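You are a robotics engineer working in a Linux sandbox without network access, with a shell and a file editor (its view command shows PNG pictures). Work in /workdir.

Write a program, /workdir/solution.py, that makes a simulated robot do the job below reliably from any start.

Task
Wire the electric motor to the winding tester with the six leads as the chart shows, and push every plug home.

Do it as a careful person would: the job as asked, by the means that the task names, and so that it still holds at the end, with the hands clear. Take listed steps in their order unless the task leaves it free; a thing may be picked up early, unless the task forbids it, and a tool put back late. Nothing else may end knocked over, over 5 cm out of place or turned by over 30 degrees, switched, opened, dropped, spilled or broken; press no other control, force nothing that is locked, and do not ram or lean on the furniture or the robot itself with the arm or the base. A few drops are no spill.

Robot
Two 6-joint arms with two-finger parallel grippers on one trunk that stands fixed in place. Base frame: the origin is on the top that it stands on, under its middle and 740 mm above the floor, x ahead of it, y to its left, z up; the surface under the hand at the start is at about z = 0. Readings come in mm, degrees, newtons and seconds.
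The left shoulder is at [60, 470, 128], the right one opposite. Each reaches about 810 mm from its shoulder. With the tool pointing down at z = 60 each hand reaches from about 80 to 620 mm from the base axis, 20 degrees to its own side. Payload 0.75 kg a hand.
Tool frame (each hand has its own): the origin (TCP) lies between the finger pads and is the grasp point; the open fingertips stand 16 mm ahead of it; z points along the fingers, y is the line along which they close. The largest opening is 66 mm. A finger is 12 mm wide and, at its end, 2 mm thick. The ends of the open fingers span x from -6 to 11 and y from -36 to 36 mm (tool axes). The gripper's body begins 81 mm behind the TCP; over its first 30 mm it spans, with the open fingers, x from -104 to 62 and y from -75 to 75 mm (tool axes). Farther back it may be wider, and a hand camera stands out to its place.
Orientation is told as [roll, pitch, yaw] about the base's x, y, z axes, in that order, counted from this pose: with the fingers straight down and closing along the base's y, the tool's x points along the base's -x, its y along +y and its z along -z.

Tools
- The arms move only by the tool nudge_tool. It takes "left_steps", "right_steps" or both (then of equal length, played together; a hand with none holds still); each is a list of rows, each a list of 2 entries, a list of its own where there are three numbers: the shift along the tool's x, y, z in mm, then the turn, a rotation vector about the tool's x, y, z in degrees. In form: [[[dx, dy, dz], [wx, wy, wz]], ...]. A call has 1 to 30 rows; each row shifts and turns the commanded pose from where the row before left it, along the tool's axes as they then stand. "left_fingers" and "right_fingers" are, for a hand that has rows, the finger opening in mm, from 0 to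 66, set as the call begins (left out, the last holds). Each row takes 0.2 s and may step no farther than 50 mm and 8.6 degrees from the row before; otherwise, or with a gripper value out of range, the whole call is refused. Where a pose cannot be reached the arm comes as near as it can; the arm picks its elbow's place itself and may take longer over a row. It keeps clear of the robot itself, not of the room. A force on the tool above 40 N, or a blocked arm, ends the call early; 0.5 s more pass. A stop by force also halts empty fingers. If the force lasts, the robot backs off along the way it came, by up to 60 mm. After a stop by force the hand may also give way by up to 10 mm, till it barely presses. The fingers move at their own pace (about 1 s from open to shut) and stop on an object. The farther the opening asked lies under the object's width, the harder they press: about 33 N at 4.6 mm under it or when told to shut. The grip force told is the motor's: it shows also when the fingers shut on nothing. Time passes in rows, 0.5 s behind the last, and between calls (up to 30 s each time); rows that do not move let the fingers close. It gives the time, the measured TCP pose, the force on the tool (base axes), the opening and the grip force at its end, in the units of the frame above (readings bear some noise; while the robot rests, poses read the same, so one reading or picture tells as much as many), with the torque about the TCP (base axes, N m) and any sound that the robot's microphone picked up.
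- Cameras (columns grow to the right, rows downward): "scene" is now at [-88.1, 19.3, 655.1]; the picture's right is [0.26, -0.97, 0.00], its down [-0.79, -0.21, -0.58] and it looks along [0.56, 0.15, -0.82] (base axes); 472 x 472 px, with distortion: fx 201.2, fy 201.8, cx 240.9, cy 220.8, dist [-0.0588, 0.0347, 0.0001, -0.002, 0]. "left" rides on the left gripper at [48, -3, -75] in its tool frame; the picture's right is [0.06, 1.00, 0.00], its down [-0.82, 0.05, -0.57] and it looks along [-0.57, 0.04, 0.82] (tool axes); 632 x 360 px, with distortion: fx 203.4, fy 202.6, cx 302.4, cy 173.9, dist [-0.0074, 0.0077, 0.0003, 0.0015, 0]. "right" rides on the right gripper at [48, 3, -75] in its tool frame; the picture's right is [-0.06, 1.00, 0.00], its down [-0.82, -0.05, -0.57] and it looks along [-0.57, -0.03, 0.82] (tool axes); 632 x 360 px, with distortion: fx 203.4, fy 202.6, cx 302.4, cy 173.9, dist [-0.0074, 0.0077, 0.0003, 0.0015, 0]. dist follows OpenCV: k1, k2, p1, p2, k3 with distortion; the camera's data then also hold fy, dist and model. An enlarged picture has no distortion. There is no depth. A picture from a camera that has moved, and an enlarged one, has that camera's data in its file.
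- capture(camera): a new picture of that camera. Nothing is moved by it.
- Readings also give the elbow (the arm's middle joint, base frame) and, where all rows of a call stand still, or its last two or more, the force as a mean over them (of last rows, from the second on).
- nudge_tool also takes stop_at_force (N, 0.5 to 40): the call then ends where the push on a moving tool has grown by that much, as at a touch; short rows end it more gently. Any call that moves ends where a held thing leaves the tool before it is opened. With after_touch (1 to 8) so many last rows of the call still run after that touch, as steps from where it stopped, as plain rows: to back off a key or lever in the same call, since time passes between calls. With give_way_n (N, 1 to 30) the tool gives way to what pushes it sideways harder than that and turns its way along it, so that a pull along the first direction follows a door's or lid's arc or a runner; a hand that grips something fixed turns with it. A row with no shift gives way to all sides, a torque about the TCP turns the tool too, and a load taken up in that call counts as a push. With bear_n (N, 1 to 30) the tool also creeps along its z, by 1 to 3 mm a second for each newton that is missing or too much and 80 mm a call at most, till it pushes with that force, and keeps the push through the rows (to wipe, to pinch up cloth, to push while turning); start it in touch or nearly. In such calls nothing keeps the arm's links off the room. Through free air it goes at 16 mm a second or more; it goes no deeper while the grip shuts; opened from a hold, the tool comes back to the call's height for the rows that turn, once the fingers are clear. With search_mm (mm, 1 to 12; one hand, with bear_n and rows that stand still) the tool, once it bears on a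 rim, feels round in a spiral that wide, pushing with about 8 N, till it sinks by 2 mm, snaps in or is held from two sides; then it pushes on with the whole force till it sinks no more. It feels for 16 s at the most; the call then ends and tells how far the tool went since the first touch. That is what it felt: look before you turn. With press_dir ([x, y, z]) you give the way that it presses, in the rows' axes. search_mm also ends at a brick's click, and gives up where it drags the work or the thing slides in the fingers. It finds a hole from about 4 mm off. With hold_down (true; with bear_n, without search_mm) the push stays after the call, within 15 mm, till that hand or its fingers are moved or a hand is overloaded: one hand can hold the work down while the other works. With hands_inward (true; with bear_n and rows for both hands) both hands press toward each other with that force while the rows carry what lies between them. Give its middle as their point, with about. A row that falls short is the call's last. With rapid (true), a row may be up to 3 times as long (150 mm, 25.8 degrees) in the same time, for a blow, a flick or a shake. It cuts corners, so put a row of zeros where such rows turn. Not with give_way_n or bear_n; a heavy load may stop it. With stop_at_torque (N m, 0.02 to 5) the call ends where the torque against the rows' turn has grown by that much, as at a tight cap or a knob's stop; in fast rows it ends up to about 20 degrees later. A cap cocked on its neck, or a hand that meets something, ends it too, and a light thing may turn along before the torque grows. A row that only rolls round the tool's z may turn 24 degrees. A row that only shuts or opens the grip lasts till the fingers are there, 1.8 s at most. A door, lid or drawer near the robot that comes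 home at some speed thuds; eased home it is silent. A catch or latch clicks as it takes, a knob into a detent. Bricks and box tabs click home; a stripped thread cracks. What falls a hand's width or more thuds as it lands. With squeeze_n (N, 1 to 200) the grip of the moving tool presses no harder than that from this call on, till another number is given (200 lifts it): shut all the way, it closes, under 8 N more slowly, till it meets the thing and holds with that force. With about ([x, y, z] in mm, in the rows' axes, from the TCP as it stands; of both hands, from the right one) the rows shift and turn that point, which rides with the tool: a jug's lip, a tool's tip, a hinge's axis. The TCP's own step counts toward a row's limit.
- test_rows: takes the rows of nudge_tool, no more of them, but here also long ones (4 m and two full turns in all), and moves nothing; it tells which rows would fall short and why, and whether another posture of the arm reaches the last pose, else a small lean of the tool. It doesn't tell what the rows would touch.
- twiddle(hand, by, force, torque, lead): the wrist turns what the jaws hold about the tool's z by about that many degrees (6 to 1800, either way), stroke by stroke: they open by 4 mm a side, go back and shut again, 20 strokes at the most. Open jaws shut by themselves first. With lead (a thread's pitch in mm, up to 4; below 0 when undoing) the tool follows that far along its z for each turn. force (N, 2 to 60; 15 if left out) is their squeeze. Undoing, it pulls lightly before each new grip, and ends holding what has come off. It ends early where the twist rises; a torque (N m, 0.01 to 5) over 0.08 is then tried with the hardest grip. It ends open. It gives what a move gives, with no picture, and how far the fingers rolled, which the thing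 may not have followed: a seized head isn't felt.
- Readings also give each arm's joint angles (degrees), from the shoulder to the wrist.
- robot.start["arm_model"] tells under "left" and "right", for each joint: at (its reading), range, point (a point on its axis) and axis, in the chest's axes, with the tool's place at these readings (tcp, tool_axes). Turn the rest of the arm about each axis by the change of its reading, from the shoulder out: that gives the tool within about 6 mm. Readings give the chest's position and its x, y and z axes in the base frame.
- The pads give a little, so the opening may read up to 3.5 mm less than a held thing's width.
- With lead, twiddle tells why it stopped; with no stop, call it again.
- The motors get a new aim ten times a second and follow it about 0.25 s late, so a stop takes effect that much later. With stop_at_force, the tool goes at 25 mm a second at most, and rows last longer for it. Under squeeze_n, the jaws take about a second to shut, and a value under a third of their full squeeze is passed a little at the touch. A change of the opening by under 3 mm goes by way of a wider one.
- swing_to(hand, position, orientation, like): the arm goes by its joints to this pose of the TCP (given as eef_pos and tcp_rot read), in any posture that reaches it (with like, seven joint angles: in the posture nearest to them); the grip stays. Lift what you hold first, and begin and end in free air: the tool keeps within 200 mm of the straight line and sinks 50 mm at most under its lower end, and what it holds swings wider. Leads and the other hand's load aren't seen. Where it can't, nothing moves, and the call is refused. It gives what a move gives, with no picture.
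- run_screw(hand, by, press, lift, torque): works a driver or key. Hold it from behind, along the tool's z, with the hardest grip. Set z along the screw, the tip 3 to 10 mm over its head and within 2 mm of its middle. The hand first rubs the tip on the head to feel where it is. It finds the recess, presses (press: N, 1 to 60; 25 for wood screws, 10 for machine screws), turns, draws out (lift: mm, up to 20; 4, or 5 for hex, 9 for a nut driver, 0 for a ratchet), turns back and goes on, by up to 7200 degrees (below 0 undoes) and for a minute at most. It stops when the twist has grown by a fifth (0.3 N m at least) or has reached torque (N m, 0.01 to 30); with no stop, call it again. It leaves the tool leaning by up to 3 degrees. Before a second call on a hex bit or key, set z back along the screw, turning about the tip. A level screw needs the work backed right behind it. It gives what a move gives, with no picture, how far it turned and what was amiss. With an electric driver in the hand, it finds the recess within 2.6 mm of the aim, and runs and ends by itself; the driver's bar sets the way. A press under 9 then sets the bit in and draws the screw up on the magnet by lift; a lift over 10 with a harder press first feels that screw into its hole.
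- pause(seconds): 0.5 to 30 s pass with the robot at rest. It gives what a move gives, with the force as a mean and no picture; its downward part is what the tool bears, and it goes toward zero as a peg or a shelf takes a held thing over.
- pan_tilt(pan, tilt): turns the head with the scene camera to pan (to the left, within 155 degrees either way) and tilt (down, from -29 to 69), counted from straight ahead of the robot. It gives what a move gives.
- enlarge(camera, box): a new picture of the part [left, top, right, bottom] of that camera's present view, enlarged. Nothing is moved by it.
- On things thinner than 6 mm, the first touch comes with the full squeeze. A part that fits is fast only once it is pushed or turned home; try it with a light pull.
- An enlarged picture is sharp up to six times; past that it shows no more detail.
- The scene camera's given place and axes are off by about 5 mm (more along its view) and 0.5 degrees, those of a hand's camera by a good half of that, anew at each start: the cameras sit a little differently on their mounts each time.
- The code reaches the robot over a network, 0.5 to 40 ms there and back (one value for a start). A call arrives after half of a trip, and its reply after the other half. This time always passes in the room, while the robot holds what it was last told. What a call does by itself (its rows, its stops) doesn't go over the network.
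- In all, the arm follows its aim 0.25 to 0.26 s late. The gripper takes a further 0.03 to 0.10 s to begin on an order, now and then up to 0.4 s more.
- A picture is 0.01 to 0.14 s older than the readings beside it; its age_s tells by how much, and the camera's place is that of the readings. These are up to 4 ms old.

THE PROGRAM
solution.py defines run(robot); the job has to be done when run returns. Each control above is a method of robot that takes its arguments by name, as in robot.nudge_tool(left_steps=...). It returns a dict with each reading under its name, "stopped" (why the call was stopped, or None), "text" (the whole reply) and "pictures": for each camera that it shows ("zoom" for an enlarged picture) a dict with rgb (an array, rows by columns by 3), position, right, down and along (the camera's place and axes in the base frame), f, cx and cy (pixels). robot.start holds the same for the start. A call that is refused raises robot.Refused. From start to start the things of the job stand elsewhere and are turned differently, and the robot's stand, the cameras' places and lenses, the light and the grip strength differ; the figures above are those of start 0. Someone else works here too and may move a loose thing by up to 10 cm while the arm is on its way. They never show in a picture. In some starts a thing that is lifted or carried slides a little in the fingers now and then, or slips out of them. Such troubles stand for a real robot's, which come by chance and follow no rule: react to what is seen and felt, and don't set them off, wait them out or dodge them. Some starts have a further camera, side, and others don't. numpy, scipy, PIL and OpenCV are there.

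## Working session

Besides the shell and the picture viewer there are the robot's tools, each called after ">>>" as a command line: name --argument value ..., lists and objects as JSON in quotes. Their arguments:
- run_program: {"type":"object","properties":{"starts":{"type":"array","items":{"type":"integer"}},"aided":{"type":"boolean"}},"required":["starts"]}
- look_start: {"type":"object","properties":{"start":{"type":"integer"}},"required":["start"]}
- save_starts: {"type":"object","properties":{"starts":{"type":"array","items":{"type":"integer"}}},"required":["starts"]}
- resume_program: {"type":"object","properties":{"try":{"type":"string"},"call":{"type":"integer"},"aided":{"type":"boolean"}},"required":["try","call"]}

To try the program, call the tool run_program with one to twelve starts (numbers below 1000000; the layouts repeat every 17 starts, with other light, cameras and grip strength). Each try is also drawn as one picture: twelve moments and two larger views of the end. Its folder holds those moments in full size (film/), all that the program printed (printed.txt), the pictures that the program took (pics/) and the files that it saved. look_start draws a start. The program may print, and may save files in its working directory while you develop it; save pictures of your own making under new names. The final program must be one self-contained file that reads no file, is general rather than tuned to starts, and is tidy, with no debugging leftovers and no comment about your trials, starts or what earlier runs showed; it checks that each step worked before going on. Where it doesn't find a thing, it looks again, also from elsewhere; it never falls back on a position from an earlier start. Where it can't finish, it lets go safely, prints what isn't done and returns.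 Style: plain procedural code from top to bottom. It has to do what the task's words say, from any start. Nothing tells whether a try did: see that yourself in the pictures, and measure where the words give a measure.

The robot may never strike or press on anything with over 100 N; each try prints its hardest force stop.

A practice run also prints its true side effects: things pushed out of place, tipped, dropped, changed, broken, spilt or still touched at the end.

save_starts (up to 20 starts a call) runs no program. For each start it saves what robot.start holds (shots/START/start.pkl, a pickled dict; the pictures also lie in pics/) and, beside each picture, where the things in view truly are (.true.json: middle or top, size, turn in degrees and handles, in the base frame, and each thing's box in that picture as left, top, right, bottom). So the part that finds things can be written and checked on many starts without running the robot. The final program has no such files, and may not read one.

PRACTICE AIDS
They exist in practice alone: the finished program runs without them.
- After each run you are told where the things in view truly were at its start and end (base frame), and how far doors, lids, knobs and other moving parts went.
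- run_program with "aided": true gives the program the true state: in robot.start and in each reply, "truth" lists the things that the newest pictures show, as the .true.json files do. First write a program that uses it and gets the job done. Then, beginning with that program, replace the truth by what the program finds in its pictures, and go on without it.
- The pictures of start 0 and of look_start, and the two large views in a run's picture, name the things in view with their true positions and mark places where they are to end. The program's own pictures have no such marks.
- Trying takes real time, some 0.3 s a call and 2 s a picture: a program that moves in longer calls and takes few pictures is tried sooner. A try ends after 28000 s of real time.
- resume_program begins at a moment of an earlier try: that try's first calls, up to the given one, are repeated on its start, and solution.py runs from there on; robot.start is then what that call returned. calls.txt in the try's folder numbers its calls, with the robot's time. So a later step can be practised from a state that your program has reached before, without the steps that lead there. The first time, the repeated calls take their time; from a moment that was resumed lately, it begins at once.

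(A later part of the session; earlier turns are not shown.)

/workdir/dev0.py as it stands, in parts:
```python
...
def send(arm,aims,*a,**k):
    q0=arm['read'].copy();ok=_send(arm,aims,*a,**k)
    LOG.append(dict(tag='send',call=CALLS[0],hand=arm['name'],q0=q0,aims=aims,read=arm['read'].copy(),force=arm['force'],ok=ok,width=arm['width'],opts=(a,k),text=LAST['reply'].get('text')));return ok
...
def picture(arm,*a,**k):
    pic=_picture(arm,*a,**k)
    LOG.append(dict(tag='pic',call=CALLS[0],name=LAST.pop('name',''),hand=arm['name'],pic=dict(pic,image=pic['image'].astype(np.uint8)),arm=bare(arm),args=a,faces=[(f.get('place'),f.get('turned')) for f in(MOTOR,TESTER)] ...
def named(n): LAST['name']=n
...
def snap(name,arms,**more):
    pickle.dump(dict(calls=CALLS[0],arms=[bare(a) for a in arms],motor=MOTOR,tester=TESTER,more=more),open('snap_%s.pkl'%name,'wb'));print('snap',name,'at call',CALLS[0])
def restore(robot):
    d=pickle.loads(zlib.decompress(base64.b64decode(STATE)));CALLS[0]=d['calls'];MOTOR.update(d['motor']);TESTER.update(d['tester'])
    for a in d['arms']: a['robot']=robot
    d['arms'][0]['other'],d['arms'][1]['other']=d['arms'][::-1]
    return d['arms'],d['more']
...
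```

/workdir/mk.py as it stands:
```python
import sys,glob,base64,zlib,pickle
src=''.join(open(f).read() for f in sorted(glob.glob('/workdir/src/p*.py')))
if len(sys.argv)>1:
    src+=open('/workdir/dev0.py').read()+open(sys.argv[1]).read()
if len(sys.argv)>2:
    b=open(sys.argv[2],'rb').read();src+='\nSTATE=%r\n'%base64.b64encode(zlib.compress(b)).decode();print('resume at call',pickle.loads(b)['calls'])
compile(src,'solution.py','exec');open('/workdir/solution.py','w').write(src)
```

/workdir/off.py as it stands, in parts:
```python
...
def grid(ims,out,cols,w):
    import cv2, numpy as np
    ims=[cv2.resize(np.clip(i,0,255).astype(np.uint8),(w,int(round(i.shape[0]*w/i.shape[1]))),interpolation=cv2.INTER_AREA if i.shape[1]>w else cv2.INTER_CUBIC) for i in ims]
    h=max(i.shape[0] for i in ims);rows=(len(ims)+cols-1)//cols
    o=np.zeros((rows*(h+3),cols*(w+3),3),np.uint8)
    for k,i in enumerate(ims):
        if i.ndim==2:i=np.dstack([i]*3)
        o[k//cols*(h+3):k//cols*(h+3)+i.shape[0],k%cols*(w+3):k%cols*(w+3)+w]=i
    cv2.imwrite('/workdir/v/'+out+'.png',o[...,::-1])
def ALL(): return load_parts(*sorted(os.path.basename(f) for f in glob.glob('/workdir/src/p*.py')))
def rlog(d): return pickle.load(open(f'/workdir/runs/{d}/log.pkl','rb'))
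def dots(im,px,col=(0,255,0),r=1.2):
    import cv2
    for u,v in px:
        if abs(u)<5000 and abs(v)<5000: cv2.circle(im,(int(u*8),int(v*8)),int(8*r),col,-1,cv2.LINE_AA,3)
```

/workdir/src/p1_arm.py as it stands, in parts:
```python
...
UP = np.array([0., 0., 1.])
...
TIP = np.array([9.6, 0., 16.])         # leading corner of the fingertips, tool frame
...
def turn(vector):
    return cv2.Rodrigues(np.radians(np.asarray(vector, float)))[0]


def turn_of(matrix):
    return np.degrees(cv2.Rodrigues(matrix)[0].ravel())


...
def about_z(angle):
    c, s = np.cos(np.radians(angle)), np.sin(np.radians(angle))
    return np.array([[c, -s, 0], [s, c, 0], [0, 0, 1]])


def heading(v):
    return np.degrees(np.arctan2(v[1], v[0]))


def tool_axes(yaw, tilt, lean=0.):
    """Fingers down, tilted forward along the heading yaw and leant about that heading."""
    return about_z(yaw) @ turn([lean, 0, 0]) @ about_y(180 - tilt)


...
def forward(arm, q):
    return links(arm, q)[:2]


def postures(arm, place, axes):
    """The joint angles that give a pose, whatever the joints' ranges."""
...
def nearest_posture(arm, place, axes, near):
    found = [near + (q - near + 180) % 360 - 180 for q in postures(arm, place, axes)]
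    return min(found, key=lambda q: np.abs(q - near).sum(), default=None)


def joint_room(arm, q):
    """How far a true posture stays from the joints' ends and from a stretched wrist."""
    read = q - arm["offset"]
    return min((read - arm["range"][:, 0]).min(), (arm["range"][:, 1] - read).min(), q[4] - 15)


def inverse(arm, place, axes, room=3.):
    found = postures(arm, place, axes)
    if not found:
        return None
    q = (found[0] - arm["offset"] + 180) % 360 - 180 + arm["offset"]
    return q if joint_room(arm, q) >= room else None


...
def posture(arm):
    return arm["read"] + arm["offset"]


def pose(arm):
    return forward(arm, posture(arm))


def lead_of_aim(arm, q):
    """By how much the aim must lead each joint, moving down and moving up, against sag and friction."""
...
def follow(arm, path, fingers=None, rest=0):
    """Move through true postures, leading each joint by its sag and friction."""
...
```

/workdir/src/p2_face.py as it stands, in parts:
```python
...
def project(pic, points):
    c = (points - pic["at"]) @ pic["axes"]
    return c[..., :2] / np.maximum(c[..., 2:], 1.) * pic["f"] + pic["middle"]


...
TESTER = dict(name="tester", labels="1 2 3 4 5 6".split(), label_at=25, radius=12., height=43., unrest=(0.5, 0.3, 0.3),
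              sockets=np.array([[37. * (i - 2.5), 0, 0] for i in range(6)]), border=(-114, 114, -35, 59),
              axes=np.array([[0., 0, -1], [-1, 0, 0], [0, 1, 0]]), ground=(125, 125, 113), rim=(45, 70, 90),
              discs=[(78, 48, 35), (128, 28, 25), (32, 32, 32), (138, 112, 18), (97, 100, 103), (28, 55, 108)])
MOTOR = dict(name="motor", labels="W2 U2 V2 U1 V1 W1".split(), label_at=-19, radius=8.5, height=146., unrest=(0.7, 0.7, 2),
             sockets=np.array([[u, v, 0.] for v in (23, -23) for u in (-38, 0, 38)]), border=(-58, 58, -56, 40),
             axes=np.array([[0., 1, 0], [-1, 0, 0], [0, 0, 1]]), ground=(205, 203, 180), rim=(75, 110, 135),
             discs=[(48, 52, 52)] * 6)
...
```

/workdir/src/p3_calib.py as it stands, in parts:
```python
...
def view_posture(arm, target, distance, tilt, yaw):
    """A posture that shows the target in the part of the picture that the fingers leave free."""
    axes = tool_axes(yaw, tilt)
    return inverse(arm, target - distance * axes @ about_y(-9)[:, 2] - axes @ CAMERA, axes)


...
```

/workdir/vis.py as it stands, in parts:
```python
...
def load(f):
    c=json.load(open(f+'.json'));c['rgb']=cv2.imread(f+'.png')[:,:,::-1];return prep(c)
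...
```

View /workdir/v/a.png

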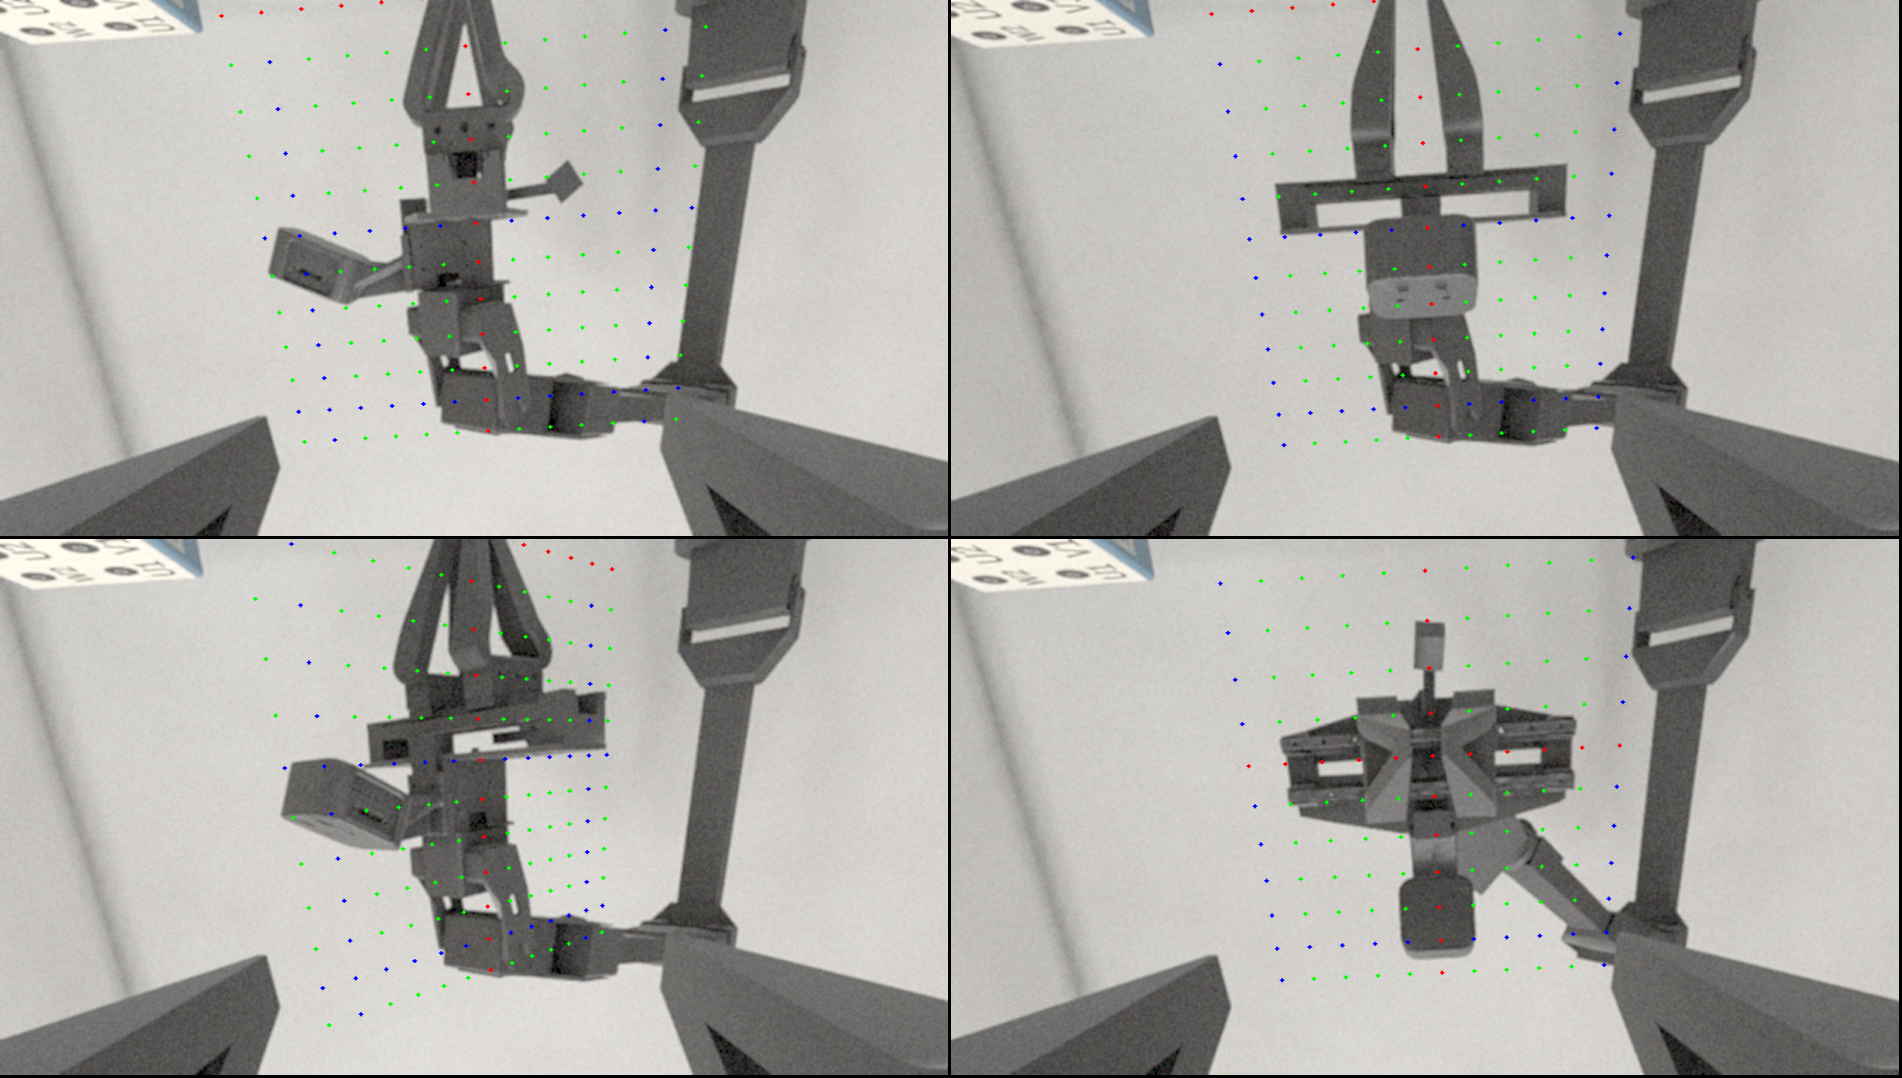

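```bash
cd /workdir
cat > src/p4_room.py <<'EOF'


# ---------------------------------------------------------------- keeping clear

def box_points(xs, ys, zs, step=16):
    grids = [np.linspace(a, b, int(np.ceil(abs(b - a) / step)) + 1) for a, b in (xs, ys, zs)]
    return np.array(np.meshgrid(*grids)).reshape(3, -1).T


HAND = np.vstack([box_points((-25, 18), (-75, 75), (-98, -72)), box_points((-65, 12), (-28, 28), (-140, -108)),
                  box_points((-112, -65), (-21, 21), (-138, -97)), box_points((38, 62), (-8, 8), (-90, -70)),
                  box_points((-30, 30), (-35, 35), (-220, -140), 30)])
FINGER = np.array([(x, y, z) for z, xs, thick in ((16, (0, 9.6), 2), (2, (-6, 14), 7), (-18, (-14, 20), 13),
                                                  (-40, (-24, 27), 20), (-60, (-22, 22), 20))
                   for x in xs for y in (0, thick)])
# Boxes round the devices and the chart, in their faces' axes: left, right, bottom, top, back, front.
BULK = [(TESTER, (-120, 120, -43, 67, -110, 0)), (MOTOR, (-62, 62, -60, 44, -40, 0)),
        (MOTOR, (-78, 105, -72, 52, -146, -45)), (MOTOR, (-78, 105, -52, 32, -146, -21)),
        (MOTOR, (-106, -78, -17, -3, -90, -76)), (MOTOR, (-420, 130, 85, 200, -146, 280))]


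def hand_points(opening):
    finger = FINGER + [0, opening / 2, 0]
    return np.vstack([HAND, finger, finger * [1, -1, 1]])


def room_at(points):
    """The least distance from these points to the devices and the chart."""
    least = np.inf
    for face, box in BULK:
        local = (points - face["place"]) @ face["turned"]
        beyond = np.maximum(np.array(box[::2]) - local, local - box[1::2])
        least = min(least, (np.linalg.norm(np.maximum(beyond, 0), axis=1) + np.minimum(beyond.max(1), 0)).min())
    return least


def room(arm, q, opening):
    """How far the hand stays from the devices, the chart and the table."""
    place, axes = forward(arm, q)
    points = place + hand_points(opening) @ axes.T
    if "plug" in arm:
        points = np.vstack([points, place + axes @ arm["plug"][0]])
    return min(room_at(points), points[:, 2].min())


def raised(arm, q, height):
    place, axes = forward(arm, q)
    return nearest_posture(arm, place + height * UP, axes, q)


def straight(arm, start, goal, step=25):
    """Postures along the straight line between two postures."""
    (a, a_axes), (b, b_axes) = forward(arm, start), forward(arm, goal)
    whole = turn_of(b_axes @ a_axes.T)
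    count, path = int(max(np.linalg.norm(b - a) / step, np.linalg.norm(whole) / 8)) + 1, [start]
    for part in np.arange(1, count + 1) / count:
        path.append(nearest_posture(arm, a + part * (b - a), turn(part * whole) @ a_axes, path[-1]))
    return path[1:]


def route(arm, goal, opening):
    """The lowest way up, across and down that keeps clear of everything."""
    start = posture(arm)
    needed = min(25, room(arm, start, opening) - 1, room(arm, goal, opening) - 1)
    for up, down in sorted(product((0, 40, 90, 160, 240), repeat=2), key=sum):
        corners = [start, raised(arm, start, up), raised(arm, goal, down), goal]
        if any(q is None or joint_room(arm, q) < -1 for q in corners[1:]):
            continue
        across = np.linspace(corners[1], corners[2], int(np.abs(corners[2] - corners[1]).max() / 3) + 2)
        if all(room(arm, q, opening) >= needed for q in across):
            return (straight(arm, start, corners[1], 45) if up else []) + [corners[2]] \
                + (straight(arm, corners[2], goal, 35) if down else [])
    return None


def travel(arm, goal, fingers=None):
    path = None if goal is None else route(arm, goal, max(arm["width"], fingers or 0))
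    return path is not None and follow(arm, path, fingers, rest=1)


def settle(arm, goal, point, tolerance=0.6):
    """Bring a point of the tool to where a posture has it, correcting what friction leaves."""
    place, axes = forward(arm, goal)
    for _ in range(4):
        now, now_axes = pose(arm)
        if np.linalg.norm(now + now_axes @ point - place - axes @ point) < tolerance:
            break
        if not follow(arm, straight(arm, posture(arm), goal, 15)):
            return False
    return True
EOF
sed -i 's/^import cv2$/from itertools import product\n\nimport cv2/' src/p1_arm.py
cat > t10.py <<'EOF'
from off import *
globals().update(ALL())
np.set_printoptions(precision=0,suppress=True,linewidth=200)
d=pickle.load(open('runs/011_start1/snap_survey.pkl','rb'));L,R=d['arms'];MOTOR.update(d['motor']);TESTER.update(d['tester'])
print(L['range'])
for h in(20,0,-20,-35,-50,-70,-90):
    q=postures(L,np.array([510,166,175.]),tool_axes(h+180,-68))[0];print(h,q,room(L,q,12))
for x,y in((100,200),(100,400),(200,200),(200,400),(300,200),(300,500),(450,400)):
    print(x,y,postures(L,np.array([x,y,18.]),tool_axes(90,22))[0],postures(R,np.array([x,-y+130,18.]),tool_axes(-90,22))[0])
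for y in(100,0,-100,-200):
    print(y,postures(R,np.array([420,y,55.]),tool_axes(0,22))[0])
EOF
python t10.py
```

```text
[[-175.  175.]
 [-104.   70.]
 [   2.  178.]
 [-175.  175.]
 [-105.  126.]
 [-175.  175.]]
20 [-53.  26.  88.  75.  67.  72.] 22.609029420959853
0 [-49.  16. 103.  88.  44.  69.] 22.621684434082
-20 [-41.  10. 112. 115.  22.  56.] 22.642336608172354
-35 [ -34.    9.  114. -173.   11.   -6.] 22.661603754978888
-50 [ -26.   11.  112. -110.   24.  -58.] 22.68266892887733
-70 [-19.  17. 102. -87.  47. -70.] 22.71106606660618
-90 [-15.  27.  86. -74.  69. -73.] 9.143855677242527
100 200 [ -83.   13.  120.    3.   69. -175.] [ 85.  33.  86.  -2.  83. 176.]
100 400 [ -75.  -20.  159.    6.   62. -169.] [ 82.   3. 135.  -3.  64. 174.]
200 200 [ -68.   17.  114.    9.   70. -162.] [ 74.  36.  80.  -6.  85. 165.]
200 400 [ -46.  -10.  150.   18.   57. -148.] [ 63.   7. 128. -11.  65. 159.]
300 200 [ -55.   24.  102.   13.   73. -151.] [ 63.  43.  66. -10.  90. 155.]
300 500 [ -11.   -2.  141.   29.   49. -122.] [ 36.   6. 131. -21.  59. 139.]
450 400 [ -20.   23.  103.   23.   64. -122.] [ 35.  33.  86. -18.  75. 132.]Traceback (most recent call last):
  File "/workdir/t10.py", line 11, in <module>
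    print(y,postures(R,np.array([420,y,55.]),tool_axes(0,22))[0])
            ~~~~~~~~~~~~~~~~~~~~~~~~~~~~~~~~~~~~~~~~~~~~~~~~~^^^
IndexError: list index out of range
```

```bash
cd /workdir
cat > e8.py <<'EOF'
def watch(arm,tg,hw=60,name='watch'):
    named(name);return picture(arm,np.array(tg,float),hw)
def show(a,t=''):
    print(t,'tcp',pose(a)[0],'F',a['force'],'w',a['width'])
def experiment(robot):
    (L,R),_=restore(robot)
    P=np.array([261,-253,6.]);yaw=-92.5;t=24
    A=tool_axes(yaw,t);d=about_z(yaw)[:,0]
    G=np.r_[P[:2]+d[:2]*1,-(A@TIP)[2]]
    travel(L,view_posture(L,np.array([330,-150,10.]),330,35,-70))
    print(travel(R,inverse(R,G+[0,0,60],A),26));show(R)
    watch(R,P,45,'above')
    follow(R,straight(R,posture(R),inverse(R,G+[0,0,14],A)));show(R)
    settle(R,inverse(R,G+[0,0,10],A),TIP);show(R)
    watch(R,P,40,'near')
    for z in(3,1,-1,-2):
        follow(R,[inverse(R,G+[0,0,z],A)],rest=2);show(R,'z %d (G %.1f)'%(z,G[2]))
    send(R,[],0,rest=6);show(R,'closed')
    watch(R,P,30,'closed')
    follow(R,straight(R,posture(R),inverse(R,G+[0,0,60],A)),rest=1);show(R)
    p,B=pose(R);watch(R,p+B@[-10,0,17],25,'held')
    S=TESTER['place']+TESTER['turned']@TESTER['sockets'][0];n=-TESTER['turned'][:,2]
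    tip=A.T@(P+31*d-G);print('tip',tip)
    B=tool_axes(heading(n),t,20)
    at=lambda back,up=0: inverse(R,S-back*n+up*UP-B@tip,B)
    travel(L,view_posture(L,S,300,40,-55))
    print(travel(R,at(25,60)));show(R)
    watch(R,S,170,'face')
    follow(R,straight(R,posture(R),at(20)));settle(R,at(10),tip);show(R);print(pose(R)[0]+pose(R)[1]@tip-S)
    watch(R,S,30,'hover');watch(L,S,50)
    snap('hover',(L,R),tip=tip,B=B)
EOF
python mk.py e8.py runs/011_start1/snap_survey.pkl
```

```text
resume at call 23
```

>>> resume_program --try "011_start1" --call 23

```text
start 1: the program ran to its end; ended at 65 s after 23 calls; force stops 0; side effects: wi brown lead b is still touched; picture: runs/012_start1/film.png
truly, at the start (base frame, mm): grey lead middle [163.0, -51.0, 2.0]; grey plug middle [202.0, 228.0, 6.0], turned 171.0 degrees; grey plug middle [123.0, -329.0, 6.0], turned 171.0 degrees; red lead middle [217.0, 44.0, 2.0]; red plug middle [250.0, 323.0, 6.0], turned 172.0 degrees; red plug middle [185.0, -235.0, 6.0], turned 172.0 degrees; brown lead middle [270.0, 28.0, 2.0]; brown plug middle [282.0, 308.0, 6.0], turned 177.0 degrees; brown plug middle [261.0, -253.0, 6.0], turned 177.0 degrees; blue lead middle [315.0, -16.0, 2.0]; blue plug middle [319.0, 265.0, 6.0], turned 178.0 degrees; blue plug middle [316.0, -298.0, 6.0], turned 179.0 degrees; black lead middle [401.0, -29.0, 2.0]; black plug middle [402.0, 252.0, 6.0], turned 179.0 degrees; black plug middle [400.0, -310.0, 6.0], turned 179.0 degrees; yellow lead middle [337.0, 61.0, 2.0]
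truly, at the end (base frame, mm): grey lead middle [163.0, -51.0, 2.0]; grey plug middle [202.0, 228.0, 6.0], turned 171.0 degrees; grey plug middle [123.0, -329.0, 6.0], turned 171.0 degrees; red lead middle [213.0, 45.0, 2.0]; red plug middle [250.0, 323.0, 6.0], turned 172.0 degrees; red plug middle [185.0, -235.0, 6.0], turned 171.0 degrees; brown lead middle [264.0, 106.0, 12.0]; brown plug middle [284.0, 350.0, 6.0], turned -8.0 degrees; brown plug middle [418.0, 6.0, 46.0], turned -96.0 degrees; blue lead middle [315.0, -16.0, 2.0]; blue plug middle [319.0, 265.0, 6.0], turned 178.0 degrees; blue plug middle [316.0, -298.0, 6.0], turned 179.0 degrees; black lead middle [401.0, -29.0, 2.0]; black plug middle [402.0, 252.0, 6.0], turned 179.0 degrees; black plug middle [400.0, -310.0, 6.0], turned 179.0 degrees; yellow lead middle [337.0, 61.0, 2.0]
True
 tcp [ 261.84 -249.78   79.56] F [-0.4 -0.4  2.5] w 26.0
 tcp [ 260.59 -251.34   34.26] F [0.  0.7 1.3] w 26.0
 tcp [ 261.44 -254.22   28.59] F [-0.6 -0.5  0.3] w 26.0
z 3 (G 18.5) tcp [ 260.48 -253.86   21.13] F [0.4 0.3 2. ] w 26.0
z 1 (G 18.5) tcp [ 261.03 -254.23   18.58] F [0.7 0.7 2.3] w 26.0
z -1 (G 18.5) tcp [ 260.82 -254.01   17.66] F [-2.4 -3.5  1.8] w 26.0
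z -2 (G 18.5) tcp [ 261.34 -253.19   17.06] F [-0.2  0.   4.6] w 25.9
closed tcp [ 260.44 -253.01   16.93] F [0.2 1.5 7. ] w 10.7
 tcp [ 260.9  -253.16   79.46] F [ 0.1  0.4 -3.4] w 10.7
tip [-22.31  -0.    23.64]
True
 tcp [403.84   2.16 116.6 ] F [-3.6 -4.9  1.4] w 10.7
 tcp [416.97   2.7   55.38] F [-2.3 -3.3  0.9] w 10.7
[-9.51  0.92  0.19]
snap hover at call 46
```

```bash
cd /workdir && cat > sv.py <<'EOF'
# sv.py RUN [cols w] [names...] : montage of logged pictures with the socket model drawn
from off import *
globals().update(ALL())
run=sys.argv[1];cols=int(sys.argv[2]);w=int(sys.argv[3]);sel=sys.argv[4:]
ims=[]
for k,e in enumerate([e for e in rlog(run) if e['tag']=='pic']):
    if sel and e['name'] not in sel and str(k) not in sel: continue
    im=e['pic']['image'].copy()
    for f,(p,A) in zip((MOTOR,TESTER),e['faces']):
        if p is not None: dots(im,project(e['pic'],p+f['sockets']@A.T),r=1)
    cv2.putText(im,'%d %s c%d'%(k,e['name'],e['call']),(3,14),0,.5,(255,0,255),1);ims.append(im)
grid(ims,'a',cols,w)
EOF
python sv.py 012_start1 3 632
```

```text
(no output)
```

View /workdir/v/a.png

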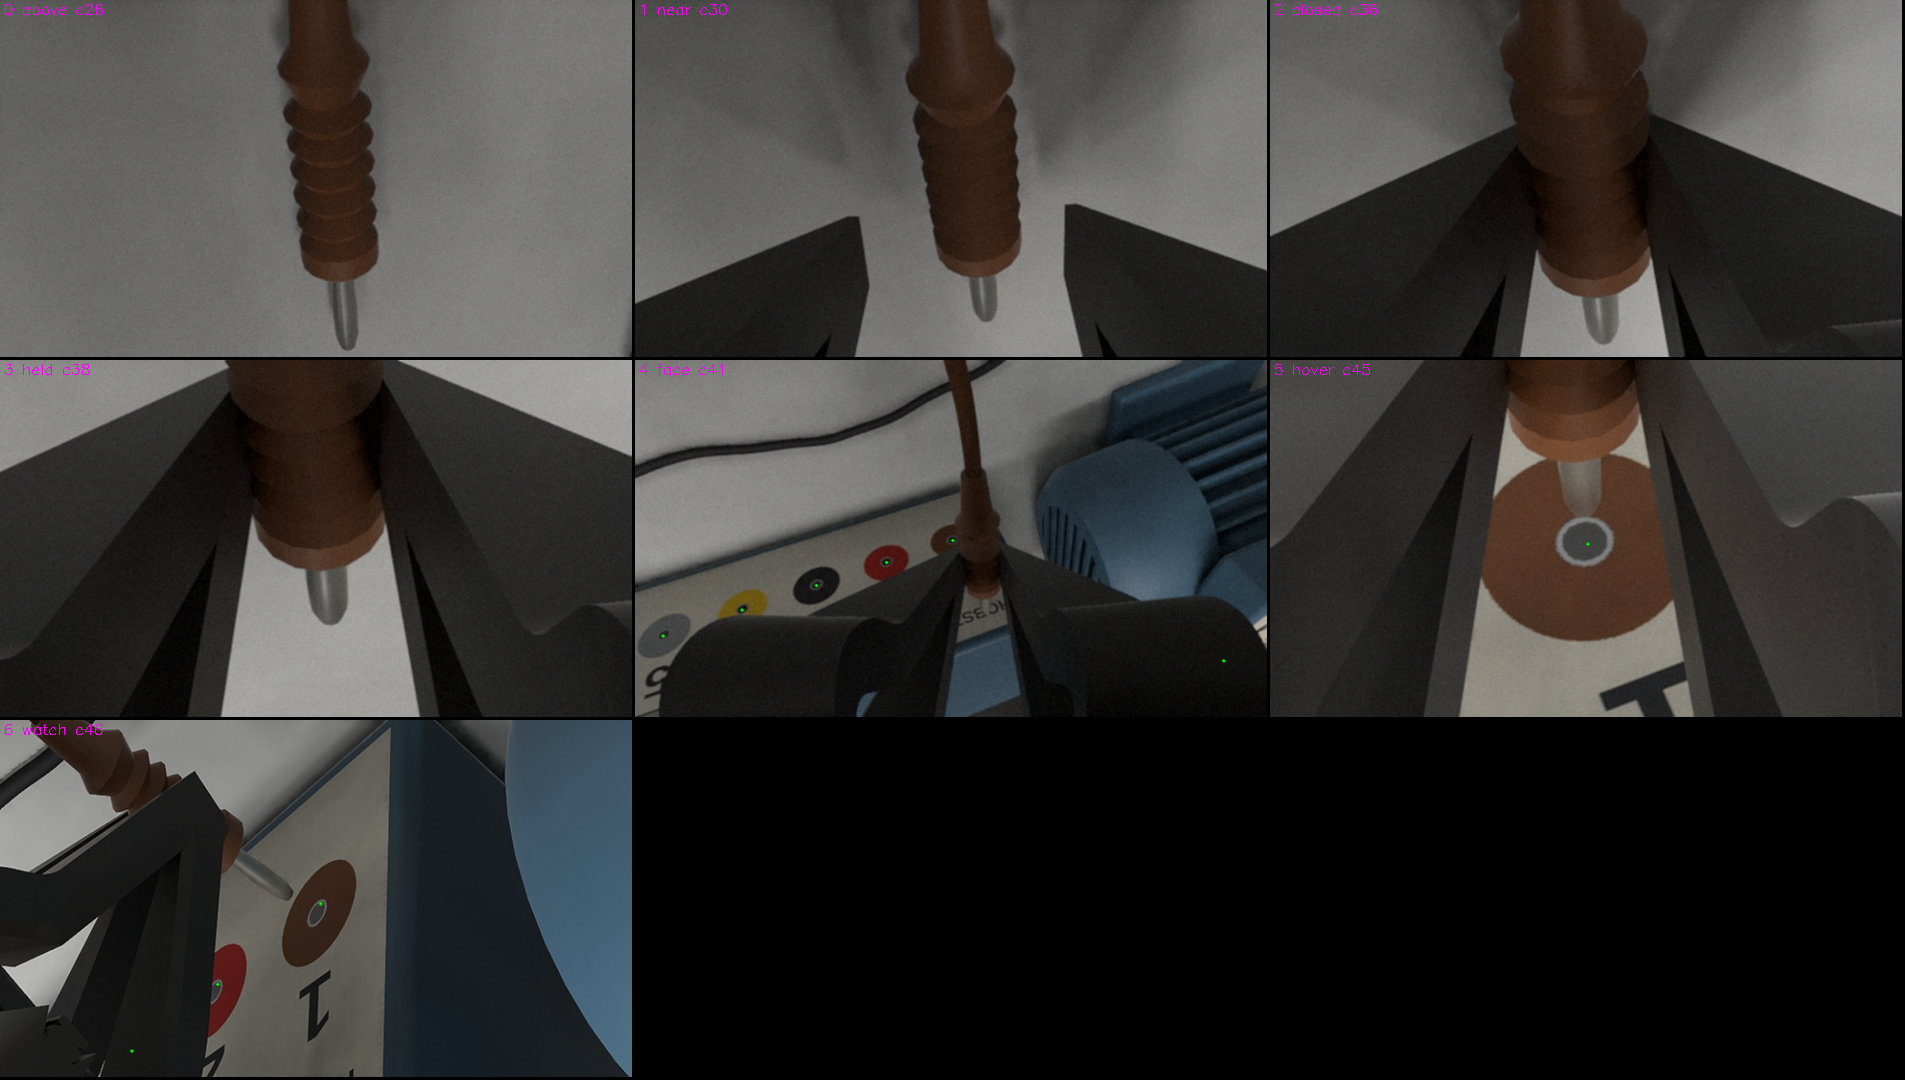

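```bash
cd /workdir && cat >> dev0.py <<'EOF'
def watch(arm,tg,hw=60,name='watch'):
    named(name);return picture(arm,np.array(tg,float),hw)
def show(a,t=''):
    print(t,'tcp',pose(a)[0],'F',a['force'],'w',a['width'])
def heard():
    t=LAST['reply']['text'];return [l for l in t.split('\n') if any(w in l.lower() for w in('sound','click','hear','thud','stop','felt','sank','went'))]
EOF
cat > e9.py <<'EOF'
def experiment(robot):
    (L,R),m=restore(robot);tip,B=m['tip'],m['B']
    T=TESTER['turned'];S=TESTER['place']+T@TESTER['sockets'][0];n=-T[:,2]
    at=lambda back,up=0: inverse(R,S-back*n+up*UP-B@tip,B)
    for d in (-5,-2,1,4,7,10,13,16,18,20,22,24):
        ok=follow(R,[at(-d)],rest=2);R['drag']*=0;p,A=pose(R)
        print(d,'tip',(p+A@tip-S)@T,'F',R['force']@T,R['width'],heard())
        if d in(1,7,16,24): watch(L,S,50);watch(R,S,30)
        if not ok: break
    print(LAST['reply']['text'])
    snap('in',(L,R),tip=tip,B=B)
    for d in (19,16,14,12,10,8,5,0):
        ok=follow(R,[at(-d)],rest=2);R['drag']*=0;p,A=pose(R)
        print(d,'tip',(p+A@tip-S)@T,'F',R['force']@T,R['width'],heard())
        if not ok: break
    watch(L,S,50)
EOF
python mk.py e9.py runs/012_start1/snap_hover.pkl
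```

```text
resume at call 46
```

>>> resume_program --try "012_start1" --call 46

```text
start 1: the program ran to its end; ended at 88 s after 29 calls; force stops 0; side effects: wi brown lead b is still touched; picture: runs/013_start1/film.png
truly, at the start (base frame, mm): grey lead middle [163.0, -51.0, 2.0]; grey plug middle [202.0, 228.0, 6.0], turned 171.0 degrees; grey plug middle [123.0, -329.0, 6.0], turned 171.0 degrees; red lead middle [217.0, 44.0, 2.0]; red plug middle [250.0, 323.0, 6.0], turned 172.0 degrees; red plug middle [185.0, -235.0, 6.0], turned 172.0 degrees; brown lead middle [270.0, 28.0, 2.0]; brown plug middle [282.0, 308.0, 6.0], turned 177.0 degrees; brown plug middle [261.0, -253.0, 6.0], turned 177.0 degrees; blue lead middle [315.0, -16.0, 2.0]; blue plug middle [319.0, 265.0, 6.0], turned 178.0 degrees; blue plug middle [316.0, -298.0, 6.0], turned 179.0 degrees; black lead middle [401.0, -29.0, 2.0]; black plug middle [402.0, 252.0, 6.0], turned 179.0 degrees; black plug middle [400.0, -310.0, 6.0], turned 179.0 degrees; yellow lead middle [337.0, 61.0, 2.0]
truly, at the end (base frame, mm): grey lead middle [163.0, -51.0, 2.0]; grey plug middle [202.0, 228.0, 6.0], turned 171.0 degrees; grey plug middle [123.0, -329.0, 6.0], turned 171.0 degrees; red lead middle [213.0, 45.0, 2.0]; red plug middle [250.0, 323.0, 6.0], turned 172.0 degrees; red plug middle [185.0, -235.0, 6.0], turned 171.0 degrees; brown lead middle [268.0, 108.0, 13.0]; brown plug middle [283.0, 351.0, 6.0], turned -8.0 degrees; brown plug middle [428.0, 11.0, 53.0], turned -98.0 degrees; blue lead middle [315.0, -16.0, 2.0]; blue plug middle [319.0, 265.0, 6.0], turned 178.0 degrees; blue plug middle [316.0, -298.0, 6.0], turned 179.0 degrees; black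 lead middle [401.0, -29.0, 2.0]; black plug middle [402.0, 252.0, 6.0], turned 179.0 degrees; black plug middle [400.0, -310.0, 6.0], turned 179.0 degrees; yellow lead middle [337.0, 61.0, 2.0]
-5 tip [ 0.38 -0.98  4.94] F [ 4.64 -0.32  3.59] 10.7 []
-2 tip [-2.37  4.41  1.35] F [ 3.5  -1.01  3.19] 10.7 []
1 tip [-2.61  4.7   1.16] F [-0.36  1.5   2.65] 10.7 []
4 tip [-3.6   6.78  1.24] F [ 6.37 -1.93  7.15] 10.7 []
7 tip [-6.62  8.48  1.09] F [ 8.16 -0.94 11.41] 10.7 []
10 tip [-8.74  8.67  1.03] F [ 8.71 -0.34 14.07] 10.7 []
13 tip [-9.73  8.54  0.84] F [12.03 -0.75 16.38] 10.7 []
16 tip [-11.27   8.26   0.8 ] F [ 7.77  0.86 15.86] 10.7 []
18 tip [-12.64   8.13   0.76] F [10.91 -0.06 19.49] 10.7 []
20 tip [-14.16   7.91   0.77] F [11.17 -0.76 20.17] 10.7 []
22 tip [-14.85   7.9    0.68] F [11.73 -0.26 20.82] 10.7 []
24 tip [-16.02   7.59   0.31] F [11.14 -0.16 22.08] 10.7 []
5.93 times; it has an f, cx and cy of its own
snap in at call 66
19 tip [-15.59   4.4    0.32] F [-0.83 -0.02 10.72] 10.7 []
16 tip [-11.98   1.35   0.35] F [-4.26  0.2   6.21] 10.7 []
14 tip [-10.57   3.98   0.41] F [-5.58 -4.3   6.12] 10.7 []
12 tip [-10.48   3.49   0.07] F [-3.89  2.4   6.88] 10.7 []
10 tip [-9.51  3.71 -0.12] F [-6.18 -2.29  3.87] 10.7 []
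8 tip [-7.61  9.14  0.5 ] F [-7.96 -2.89  0.92] 10.7 []
5 tip [-7.59  8.75  0.47] F [2.45 0.59 4.9 ] 10.7 []
0 tip [-5.98  7.51  0.54] F [-3.07  0.11 -0.62] 10.7 []
```

```bash
cd /workdir && python -c "
from off import *
globals().update(ALL())
np.set_printoptions(precision=2,suppress=True,linewidth=220,formatter={'float':lambda x:'%6.2f'%x})
L=rlog('012_start1');arm=[e for e in L if e['tag']=='pic' and e['hand']=='right'][-1]['arm'];arm['drag']=0
prev=None
for e in L+rlog('013_start1')[:9]:
    if e['tag']=='send' and e['hand']=='right' and e['aims']:
        a=e['aims'][-1];b=lead_of_aim(arm,e['read']+arm['offset'])
        print(e['call'],'daim',a-prev if prev is not None else a*0,'dq',e['read']-e['q0'],'lead',a-e['read'],'band',b[:,1],b[:,2]);prev=a
"
```

```text
Traceback (most recent call last):
  File "<string>", line 9, in <module>
    a=e['aims'][-1];b=lead_of_aim(arm,e['read']+arm['offset'])
                      ~~~~~~~~~~~^^^^^^^^^^^^^^^^^^^^^^^^^^^^^
  File "parts", line 145, in lead_of_aim
TypeError: unsupported operand type(s) for +: 'int' and 'list'
```

```bash
cd /workdir && cat > t11.py <<'EOF'
from off import *
globals().update(ALL())
np.set_printoptions(precision=2,suppress=True,linewidth=220,formatter={'float':lambda x:'%6.2f'%x})
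L=rlog('012_start1');arm=[e for e in L if e['tag']=='pic' and e['hand']=='right'][-1]['arm'];arm['drag']=np.zeros((2,6))
prev=None
for e in L+rlog('013_start1')[:9]:
    if e['tag']=='send' and e['hand']=='right' and e['aims']:
        a=e['aims'][-1];b=lead_of_aim(arm,e['read']+arm['offset'])
        print(e['call'],'daim',a-prev if prev is not None else a*0,'dq',e['read']-e['q0'],'lead',a-e['read'],'band',b[:,1],b[:,2]);prev=a
print(e['read'])
EOF
python t11.py
```

```text
25 daim [  0.00   0.00   0.00  -0.00   0.00   0.00] dq [ 45.77  36.21  12.30  -7.33 -27.16 165.54] lead [  0.00   0.65   0.60  -0.44  -0.07   0.13] band [ -1.76  -0.21] [ -0.64  -0.06]
27 daim [ -0.11   4.98   3.49  -0.71  -8.10   2.09] dq [  0.13   4.70   3.67  -0.60  -8.03   2.06] lead [ -0.23   0.92   0.43  -0.54  -0.13   0.17] band [ -1.81  -0.21] [ -0.57  -0.05]
28 daim [ -0.03   0.62   0.38  -0.23  -0.72   0.26] dq [ -0.19   0.63   0.48  -0.12  -1.12  -0.01] lead [ -0.07   0.91   0.33  -0.65   0.27   0.45] band [ -1.82  -0.21] [ -0.56  -0.05]
29 daim [  0.08   0.05  -0.32   0.00   0.70  -0.00] dq [  0.01   0.09   0.00  -0.37   0.39   0.36] lead [ -0.00   0.87   0.01  -0.28   0.57   0.08] band [ -1.82  -0.21] [ -0.56  -0.05]
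31 daim [ -0.01   0.88   0.69   0.30  -1.68   0.29] dq [ -0.02   1.03   0.26   0.25  -1.07   0.44] lead [  0.01   0.73   0.44  -0.23  -0.04  -0.06] band [ -1.83  -0.22] [ -0.55  -0.05]
32 daim [  0.02   0.16   0.16  -0.38  -0.44  -0.17] dq [ -0.02   0.15   0.34  -0.24  -0.76  -0.36] lead [  0.04   0.74   0.26  -0.37   0.29   0.12] band [ -1.83  -0.22] [ -0.54  -0.05]
33 daim [  0.02   0.23  -0.61   0.06  -0.19   0.31] dq [  0.07   0.18  -0.02  -0.02  -0.06   0.10] lead [ -0.01   0.79  -0.32  -0.29   0.16   0.33] band [ -1.84  -0.22] [ -0.54  -0.05]
34 daim [ -0.06   0.15   0.50  -0.00  -0.17   0.04] dq [ -0.05   0.03  -0.00   0.06  -0.34   0.01] lead [ -0.02   0.91   0.18  -0.34   0.32   0.36] band [ -1.84  -0.22] [ -0.54  -0.05]
37 daim [ -0.01  -9.11  -4.76   0.86  11.34  -2.66] dq [ -0.06  -7.28  -4.01   0.65  10.76  -2.32] lead [ -0.09  -0.95  -0.59  -0.21   0.83  -0.25] band [ -1.74  -0.20] [ -0.63  -0.06]
40 daim [  3.31  22.86 -38.09  -5.17 -31.12 -76.11] dq [  2.99  21.21 -38.25  -5.20 -29.99 -75.92] lead [  0.22   0.70  -0.43  -0.18  -0.30  -0.44] band [ -2.77  -0.33] [ -0.85  -0.08]
42 daim [ -0.59   4.34   5.70  -2.47  -8.83   3.51] dq [ -0.22   4.10   5.00  -2.30  -8.65   2.83] lead [ -0.14   0.94   0.27  -0.35  -0.48   0.24] band [ -2.81  -0.33] [ -0.81  -0.08]
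43 daim [ -1.03   1.00  -2.44   1.02   0.07  -1.93] dq [ -0.99   0.98  -1.50   0.50  -0.29  -1.23] lead [ -0.19   0.95  -0.67   0.18  -0.12  -0.47] band [ -2.85  -0.33] [ -0.81  -0.08]
44 daim [ -0.09   0.07  -0.07   0.19   0.75  -0.12] dq [ -0.27   0.21  -0.43   0.82   0.39  -0.90] lead [ -0.01   0.81  -0.30  -0.45   0.23   0.32] band [ -2.85  -0.34] [ -0.81  -0.08]
47 daim [ -0.44   0.39  -0.61   0.10  -0.60  -0.61] dq [ -0.40   0.48  -0.59   0.02   0.05  -0.25] lead [ -0.04   0.72  -0.32  -0.37  -0.41  -0.05] band [ -2.87  -0.34] [ -0.81  -0.08]
48 daim [ -0.42  -0.91  -0.88   0.88   0.02  -0.67] dq [ -0.38   0.04  -1.01   0.95   0.11  -0.79] lead [ -0.08  -0.23  -0.19  -0.44  -0.50   0.08] band [ -2.88  -0.34] [ -0.82  -0.08]
49 daim [ -0.30   0.28   0.24  -0.33   0.12  -0.51] dq [  0.03   0.03  -0.08  -0.14   0.03   0.08] lead [ -0.41   0.02   0.13  -0.63  -0.41  -0.51] band [ -2.88  -0.34] [ -0.82  -0.08]
52 daim [ -0.30   0.28  -1.25   0.27   0.52  -0.51] dq [ -0.01  -0.09  -0.25   0.30   0.17  -0.54] lead [ -0.70   0.39  -0.87  -0.66  -0.06  -0.48] band [ -2.88  -0.34] [ -0.82  -0.08]
53 daim [ -0.30   0.28  -0.52   0.27  -0.05  -0.50] dq [ -0.01   0.27  -0.85   0.68   0.32  -0.55] lead [ -0.99   0.39  -0.54  -1.07  -0.42  -0.44] band [ -2.89  -0.34] [ -0.83  -0.08]Traceback (most recent call last):
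  File "/workdir/t11.py", line 10, in <module>
    print(e['read'])
          ~^^^^^^^^
KeyError: 'read'
```

```bash
cd /workdir && cat > e9.py <<'EOF'
def experiment(robot):
    (L,R),m=restore(robot);tip,B=m['tip'],m['B']
    T=TESTER['turned'];S=TESTER['place']+T@TESTER['sockets'][0];n=-T[:,2]
    at=lambda back,up=0: inverse(R,S-back*n+up*UP-B@tip,B)
    base=None
    for d in (-6,-3,0,3,6,9,12,15,18,21,24,27):
        if d<=-3: ok=follow(R,[at(-d)],rest=2);base=R['aim']-at(-d)
        else: ok=send(R,[at(-d)+base],rest=2)
        p,A=pose(R)
        print(d,'tip',(p+A@tip-S)@T,'F',R['force']@T,R['width'],heard())
        if d in(0,6,15,27): watch(L,S,50);watch(R,S,30)
        if not ok: break
    snap('in',(L,R),tip=tip,B=B)
    for d in (19,15,12,9,6,3,0,-4,-8):
        ok=send(R,[at(-d)+base],rest=2);p,A=pose(R)
        print(d,'tip',(p+A@tip-S)@T,'F',R['force']@T,R['width'],heard())
        if not ok: break
    print(LAST['reply']['text'])
    watch(L,S,50)
EOF
python mk.py e9.py runs/012_start1/snap_hover.pkl
```

```text
resume at call 46
```

>>> resume_program --try "012_start1" --call 46

```text
start 1: the program ran to its end; ended at 89 s after 30 calls; force stops 0; side effects: wi brown lead b is still touched; picture: runs/014_start1/film.png
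truly, at the start (base frame, mm): grey lead middle [163.0, -51.0, 2.0]; grey plug middle [202.0, 228.0, 6.0], turned 171.0 degrees; grey plug middle [123.0, -329.0, 6.0], turned 171.0 degrees; red lead middle [217.0, 44.0, 2.0]; red plug middle [250.0, 323.0, 6.0], turned 172.0 degrees; red plug middle [185.0, -235.0, 6.0], turned 172.0 degrees; brown lead middle [270.0, 28.0, 2.0]; brown plug middle [282.0, 308.0, 6.0], turned 177.0 degrees; brown plug middle [261.0, -253.0, 6.0], turned 177.0 degrees; blue lead middle [315.0, -16.0, 2.0]; blue plug middle [319.0, 265.0, 6.0], turned 178.0 degrees; blue plug middle [316.0, -298.0, 6.0], turned 179.0 degrees; black lead middle [401.0, -29.0, 2.0]; black plug middle [402.0, 252.0, 6.0], turned 179.0 degrees; black plug middle [400.0, -310.0, 6.0], turned 179.0 degrees; yellow lead middle [337.0, 61.0, 2.0]
truly, at the end (base frame, mm): grey lead middle [163.0, -51.0, 2.0]; grey plug middle [202.0, 228.0, 6.0], turned 171.0 degrees; grey plug middle [123.0, -329.0, 6.0], turned 171.0 degrees; red lead middle [213.0, 45.0, 2.0]; red plug middle [250.0, 323.0, 6.0], turned 172.0 degrees; red plug middle [185.0, -235.0, 6.0], turned 171.0 degrees; brown lead middle [266.0, 107.0, 6.0]; brown plug middle [288.0, 350.0, 6.0], turned 162.0 degrees; brown plug middle [422.0, 7.0, 36.0], turned -121.0 degrees; blue lead middle [315.0, -16.0, 2.0]; blue plug middle [319.0, 265.0, 6.0], turned 178.0 degrees; blue plug middle [316.0, -298.0, 6.0], turned 179.0 degrees; black lead middle [401.0, -29.0, 2.0]; black plug middle [402.0, 252.0, 6.0], turned 179.0 degrees; black plug middle [400.0, -310.0, 6.0], turned 179.0 degrees; yellow lead middle [337.0, 61.0, 2.0]
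-6 tip [ 0.1  -0.06  5.59] F [4.27 0.38 3.93] 10.7 []
-3 tip [ 0.09 -0.63  3.34] F [5.49 0.08 2.92] 10.7 []
0 tip [-0.09 -0.56  0.53] F [5.79 0.18 2.99] 10.7 []
3 tip [-0.6  -0.62 -0.47] F [9.61 0.97 6.26] 10.7 []
6 tip [-1.2  -1.17 -0.77] F [11.87  3.56 11.18] 10.7 []
9 tip [-1.32 -3.13 -4.12] F [8.99 1.27 8.32] 10.7 []
12 tip [-1.59 -3.18 -5.23] F [15.7   1.85 12.53] 10.7 []
15 tip [-1.9  -4.29 -6.07] F [ 8.79  4.56 10.46] 10.7 []
18 tip [-1.99 -4.2  -7.37] F [14.19  2.55 14.68] 10.7 []
21 tip [-2.44 -5.16 -9.23] F [16.8   2.44 16.85] 10.8 []
24 tip [-2.51 -6.24 -9.56] F [19.09  2.93 18.86] 10.8 []
27 tip [ -2.9   -7.22 -10.15] F [20.82  3.52 22.41] 10.8 []
snap in at call 66
19 tip [ -3.16  -7.58 -10.46] F [ 6.65  7.97 10.05] 10.8 []
15 tip [ -2.84  -7.68 -10.7 ] F [0.08 7.59 4.02] 10.7 []
12 tip [ -2.67  -7.63 -10.69] F [-1.48  6.3   0.15] 10.7 []
9 tip [ -2.29  -7.38 -10.56] F [-3.05  4.31 -0.52] 10.7 []
6 tip [ -2.    -7.23 -10.43] F [-7.64  4.73 -5.72] 10.7 []
3 tip [ -1.72  -6.89 -10.4 ] F [-9.83  2.94 -8.84] 10.7 []
0 tip [ -1.5   -6.47 -10.08] F [-12.24   1.85 -12.04] 10.7 []
-4 tip [-1.02 -5.83 -9.59] F [-13.97   2.55 -14.59] 10.7 []
-8 tip [ -2.26 -10.32   5.55] F [-3.6  -0.69 -1.98] 10.7 []
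time: 89.2
left_eef_pos: [374.8, 121.6, 218.8]
left_tcp_rot: [-4.4, -41.1, -49.9]
left_ft_force: [1.6, -1.4, -0.8]
left_mean force: [1.23, -1.39, -0.59]
left_ft_torque: [-0.02, 0.0, 0.0]
left_grip_width: 66.0
left_gripper_force: 0.0
left_joint angles: [44.5, -2.5, 0.0, 104.4, 12.8, 38.3, -14.3]
left_elbow: [92.9, 438.0, 430.1]
right_eef_pos: [428.0, -9.8, 44.4]
right_tcp_rot: [22.3, -16.7, -19.4]
right_ft_force: [2.3, 3.4, -0.7]
right_mean force: [6.43, 5.62, 0.87]
right_ft_torque: [0.09, -0.09, 0.08]
right_grip_width: 10.7
right_gripper_force: 33.2
right_joint angles: [54.2, 35.8, 0.0, 76.8, -12.8, 41.8, 77.9]
right_elbow: [191.1, -288.0, 336.9]
right joints allow a turn about the tool's z of: [90.0, -250.0]
chest position: [-0.0, -0.1, 128.0]
chest axes: [[1.0, 0.0, 0.0], [0.0, 1.0, 0.0], [0.0, 0.0, 1.0]]
head pan, tilt: [-3.3, 57.8]
```

```bash
cd /workdir && python sv.py 014_start1 3 560
```

```text
(no output)
```

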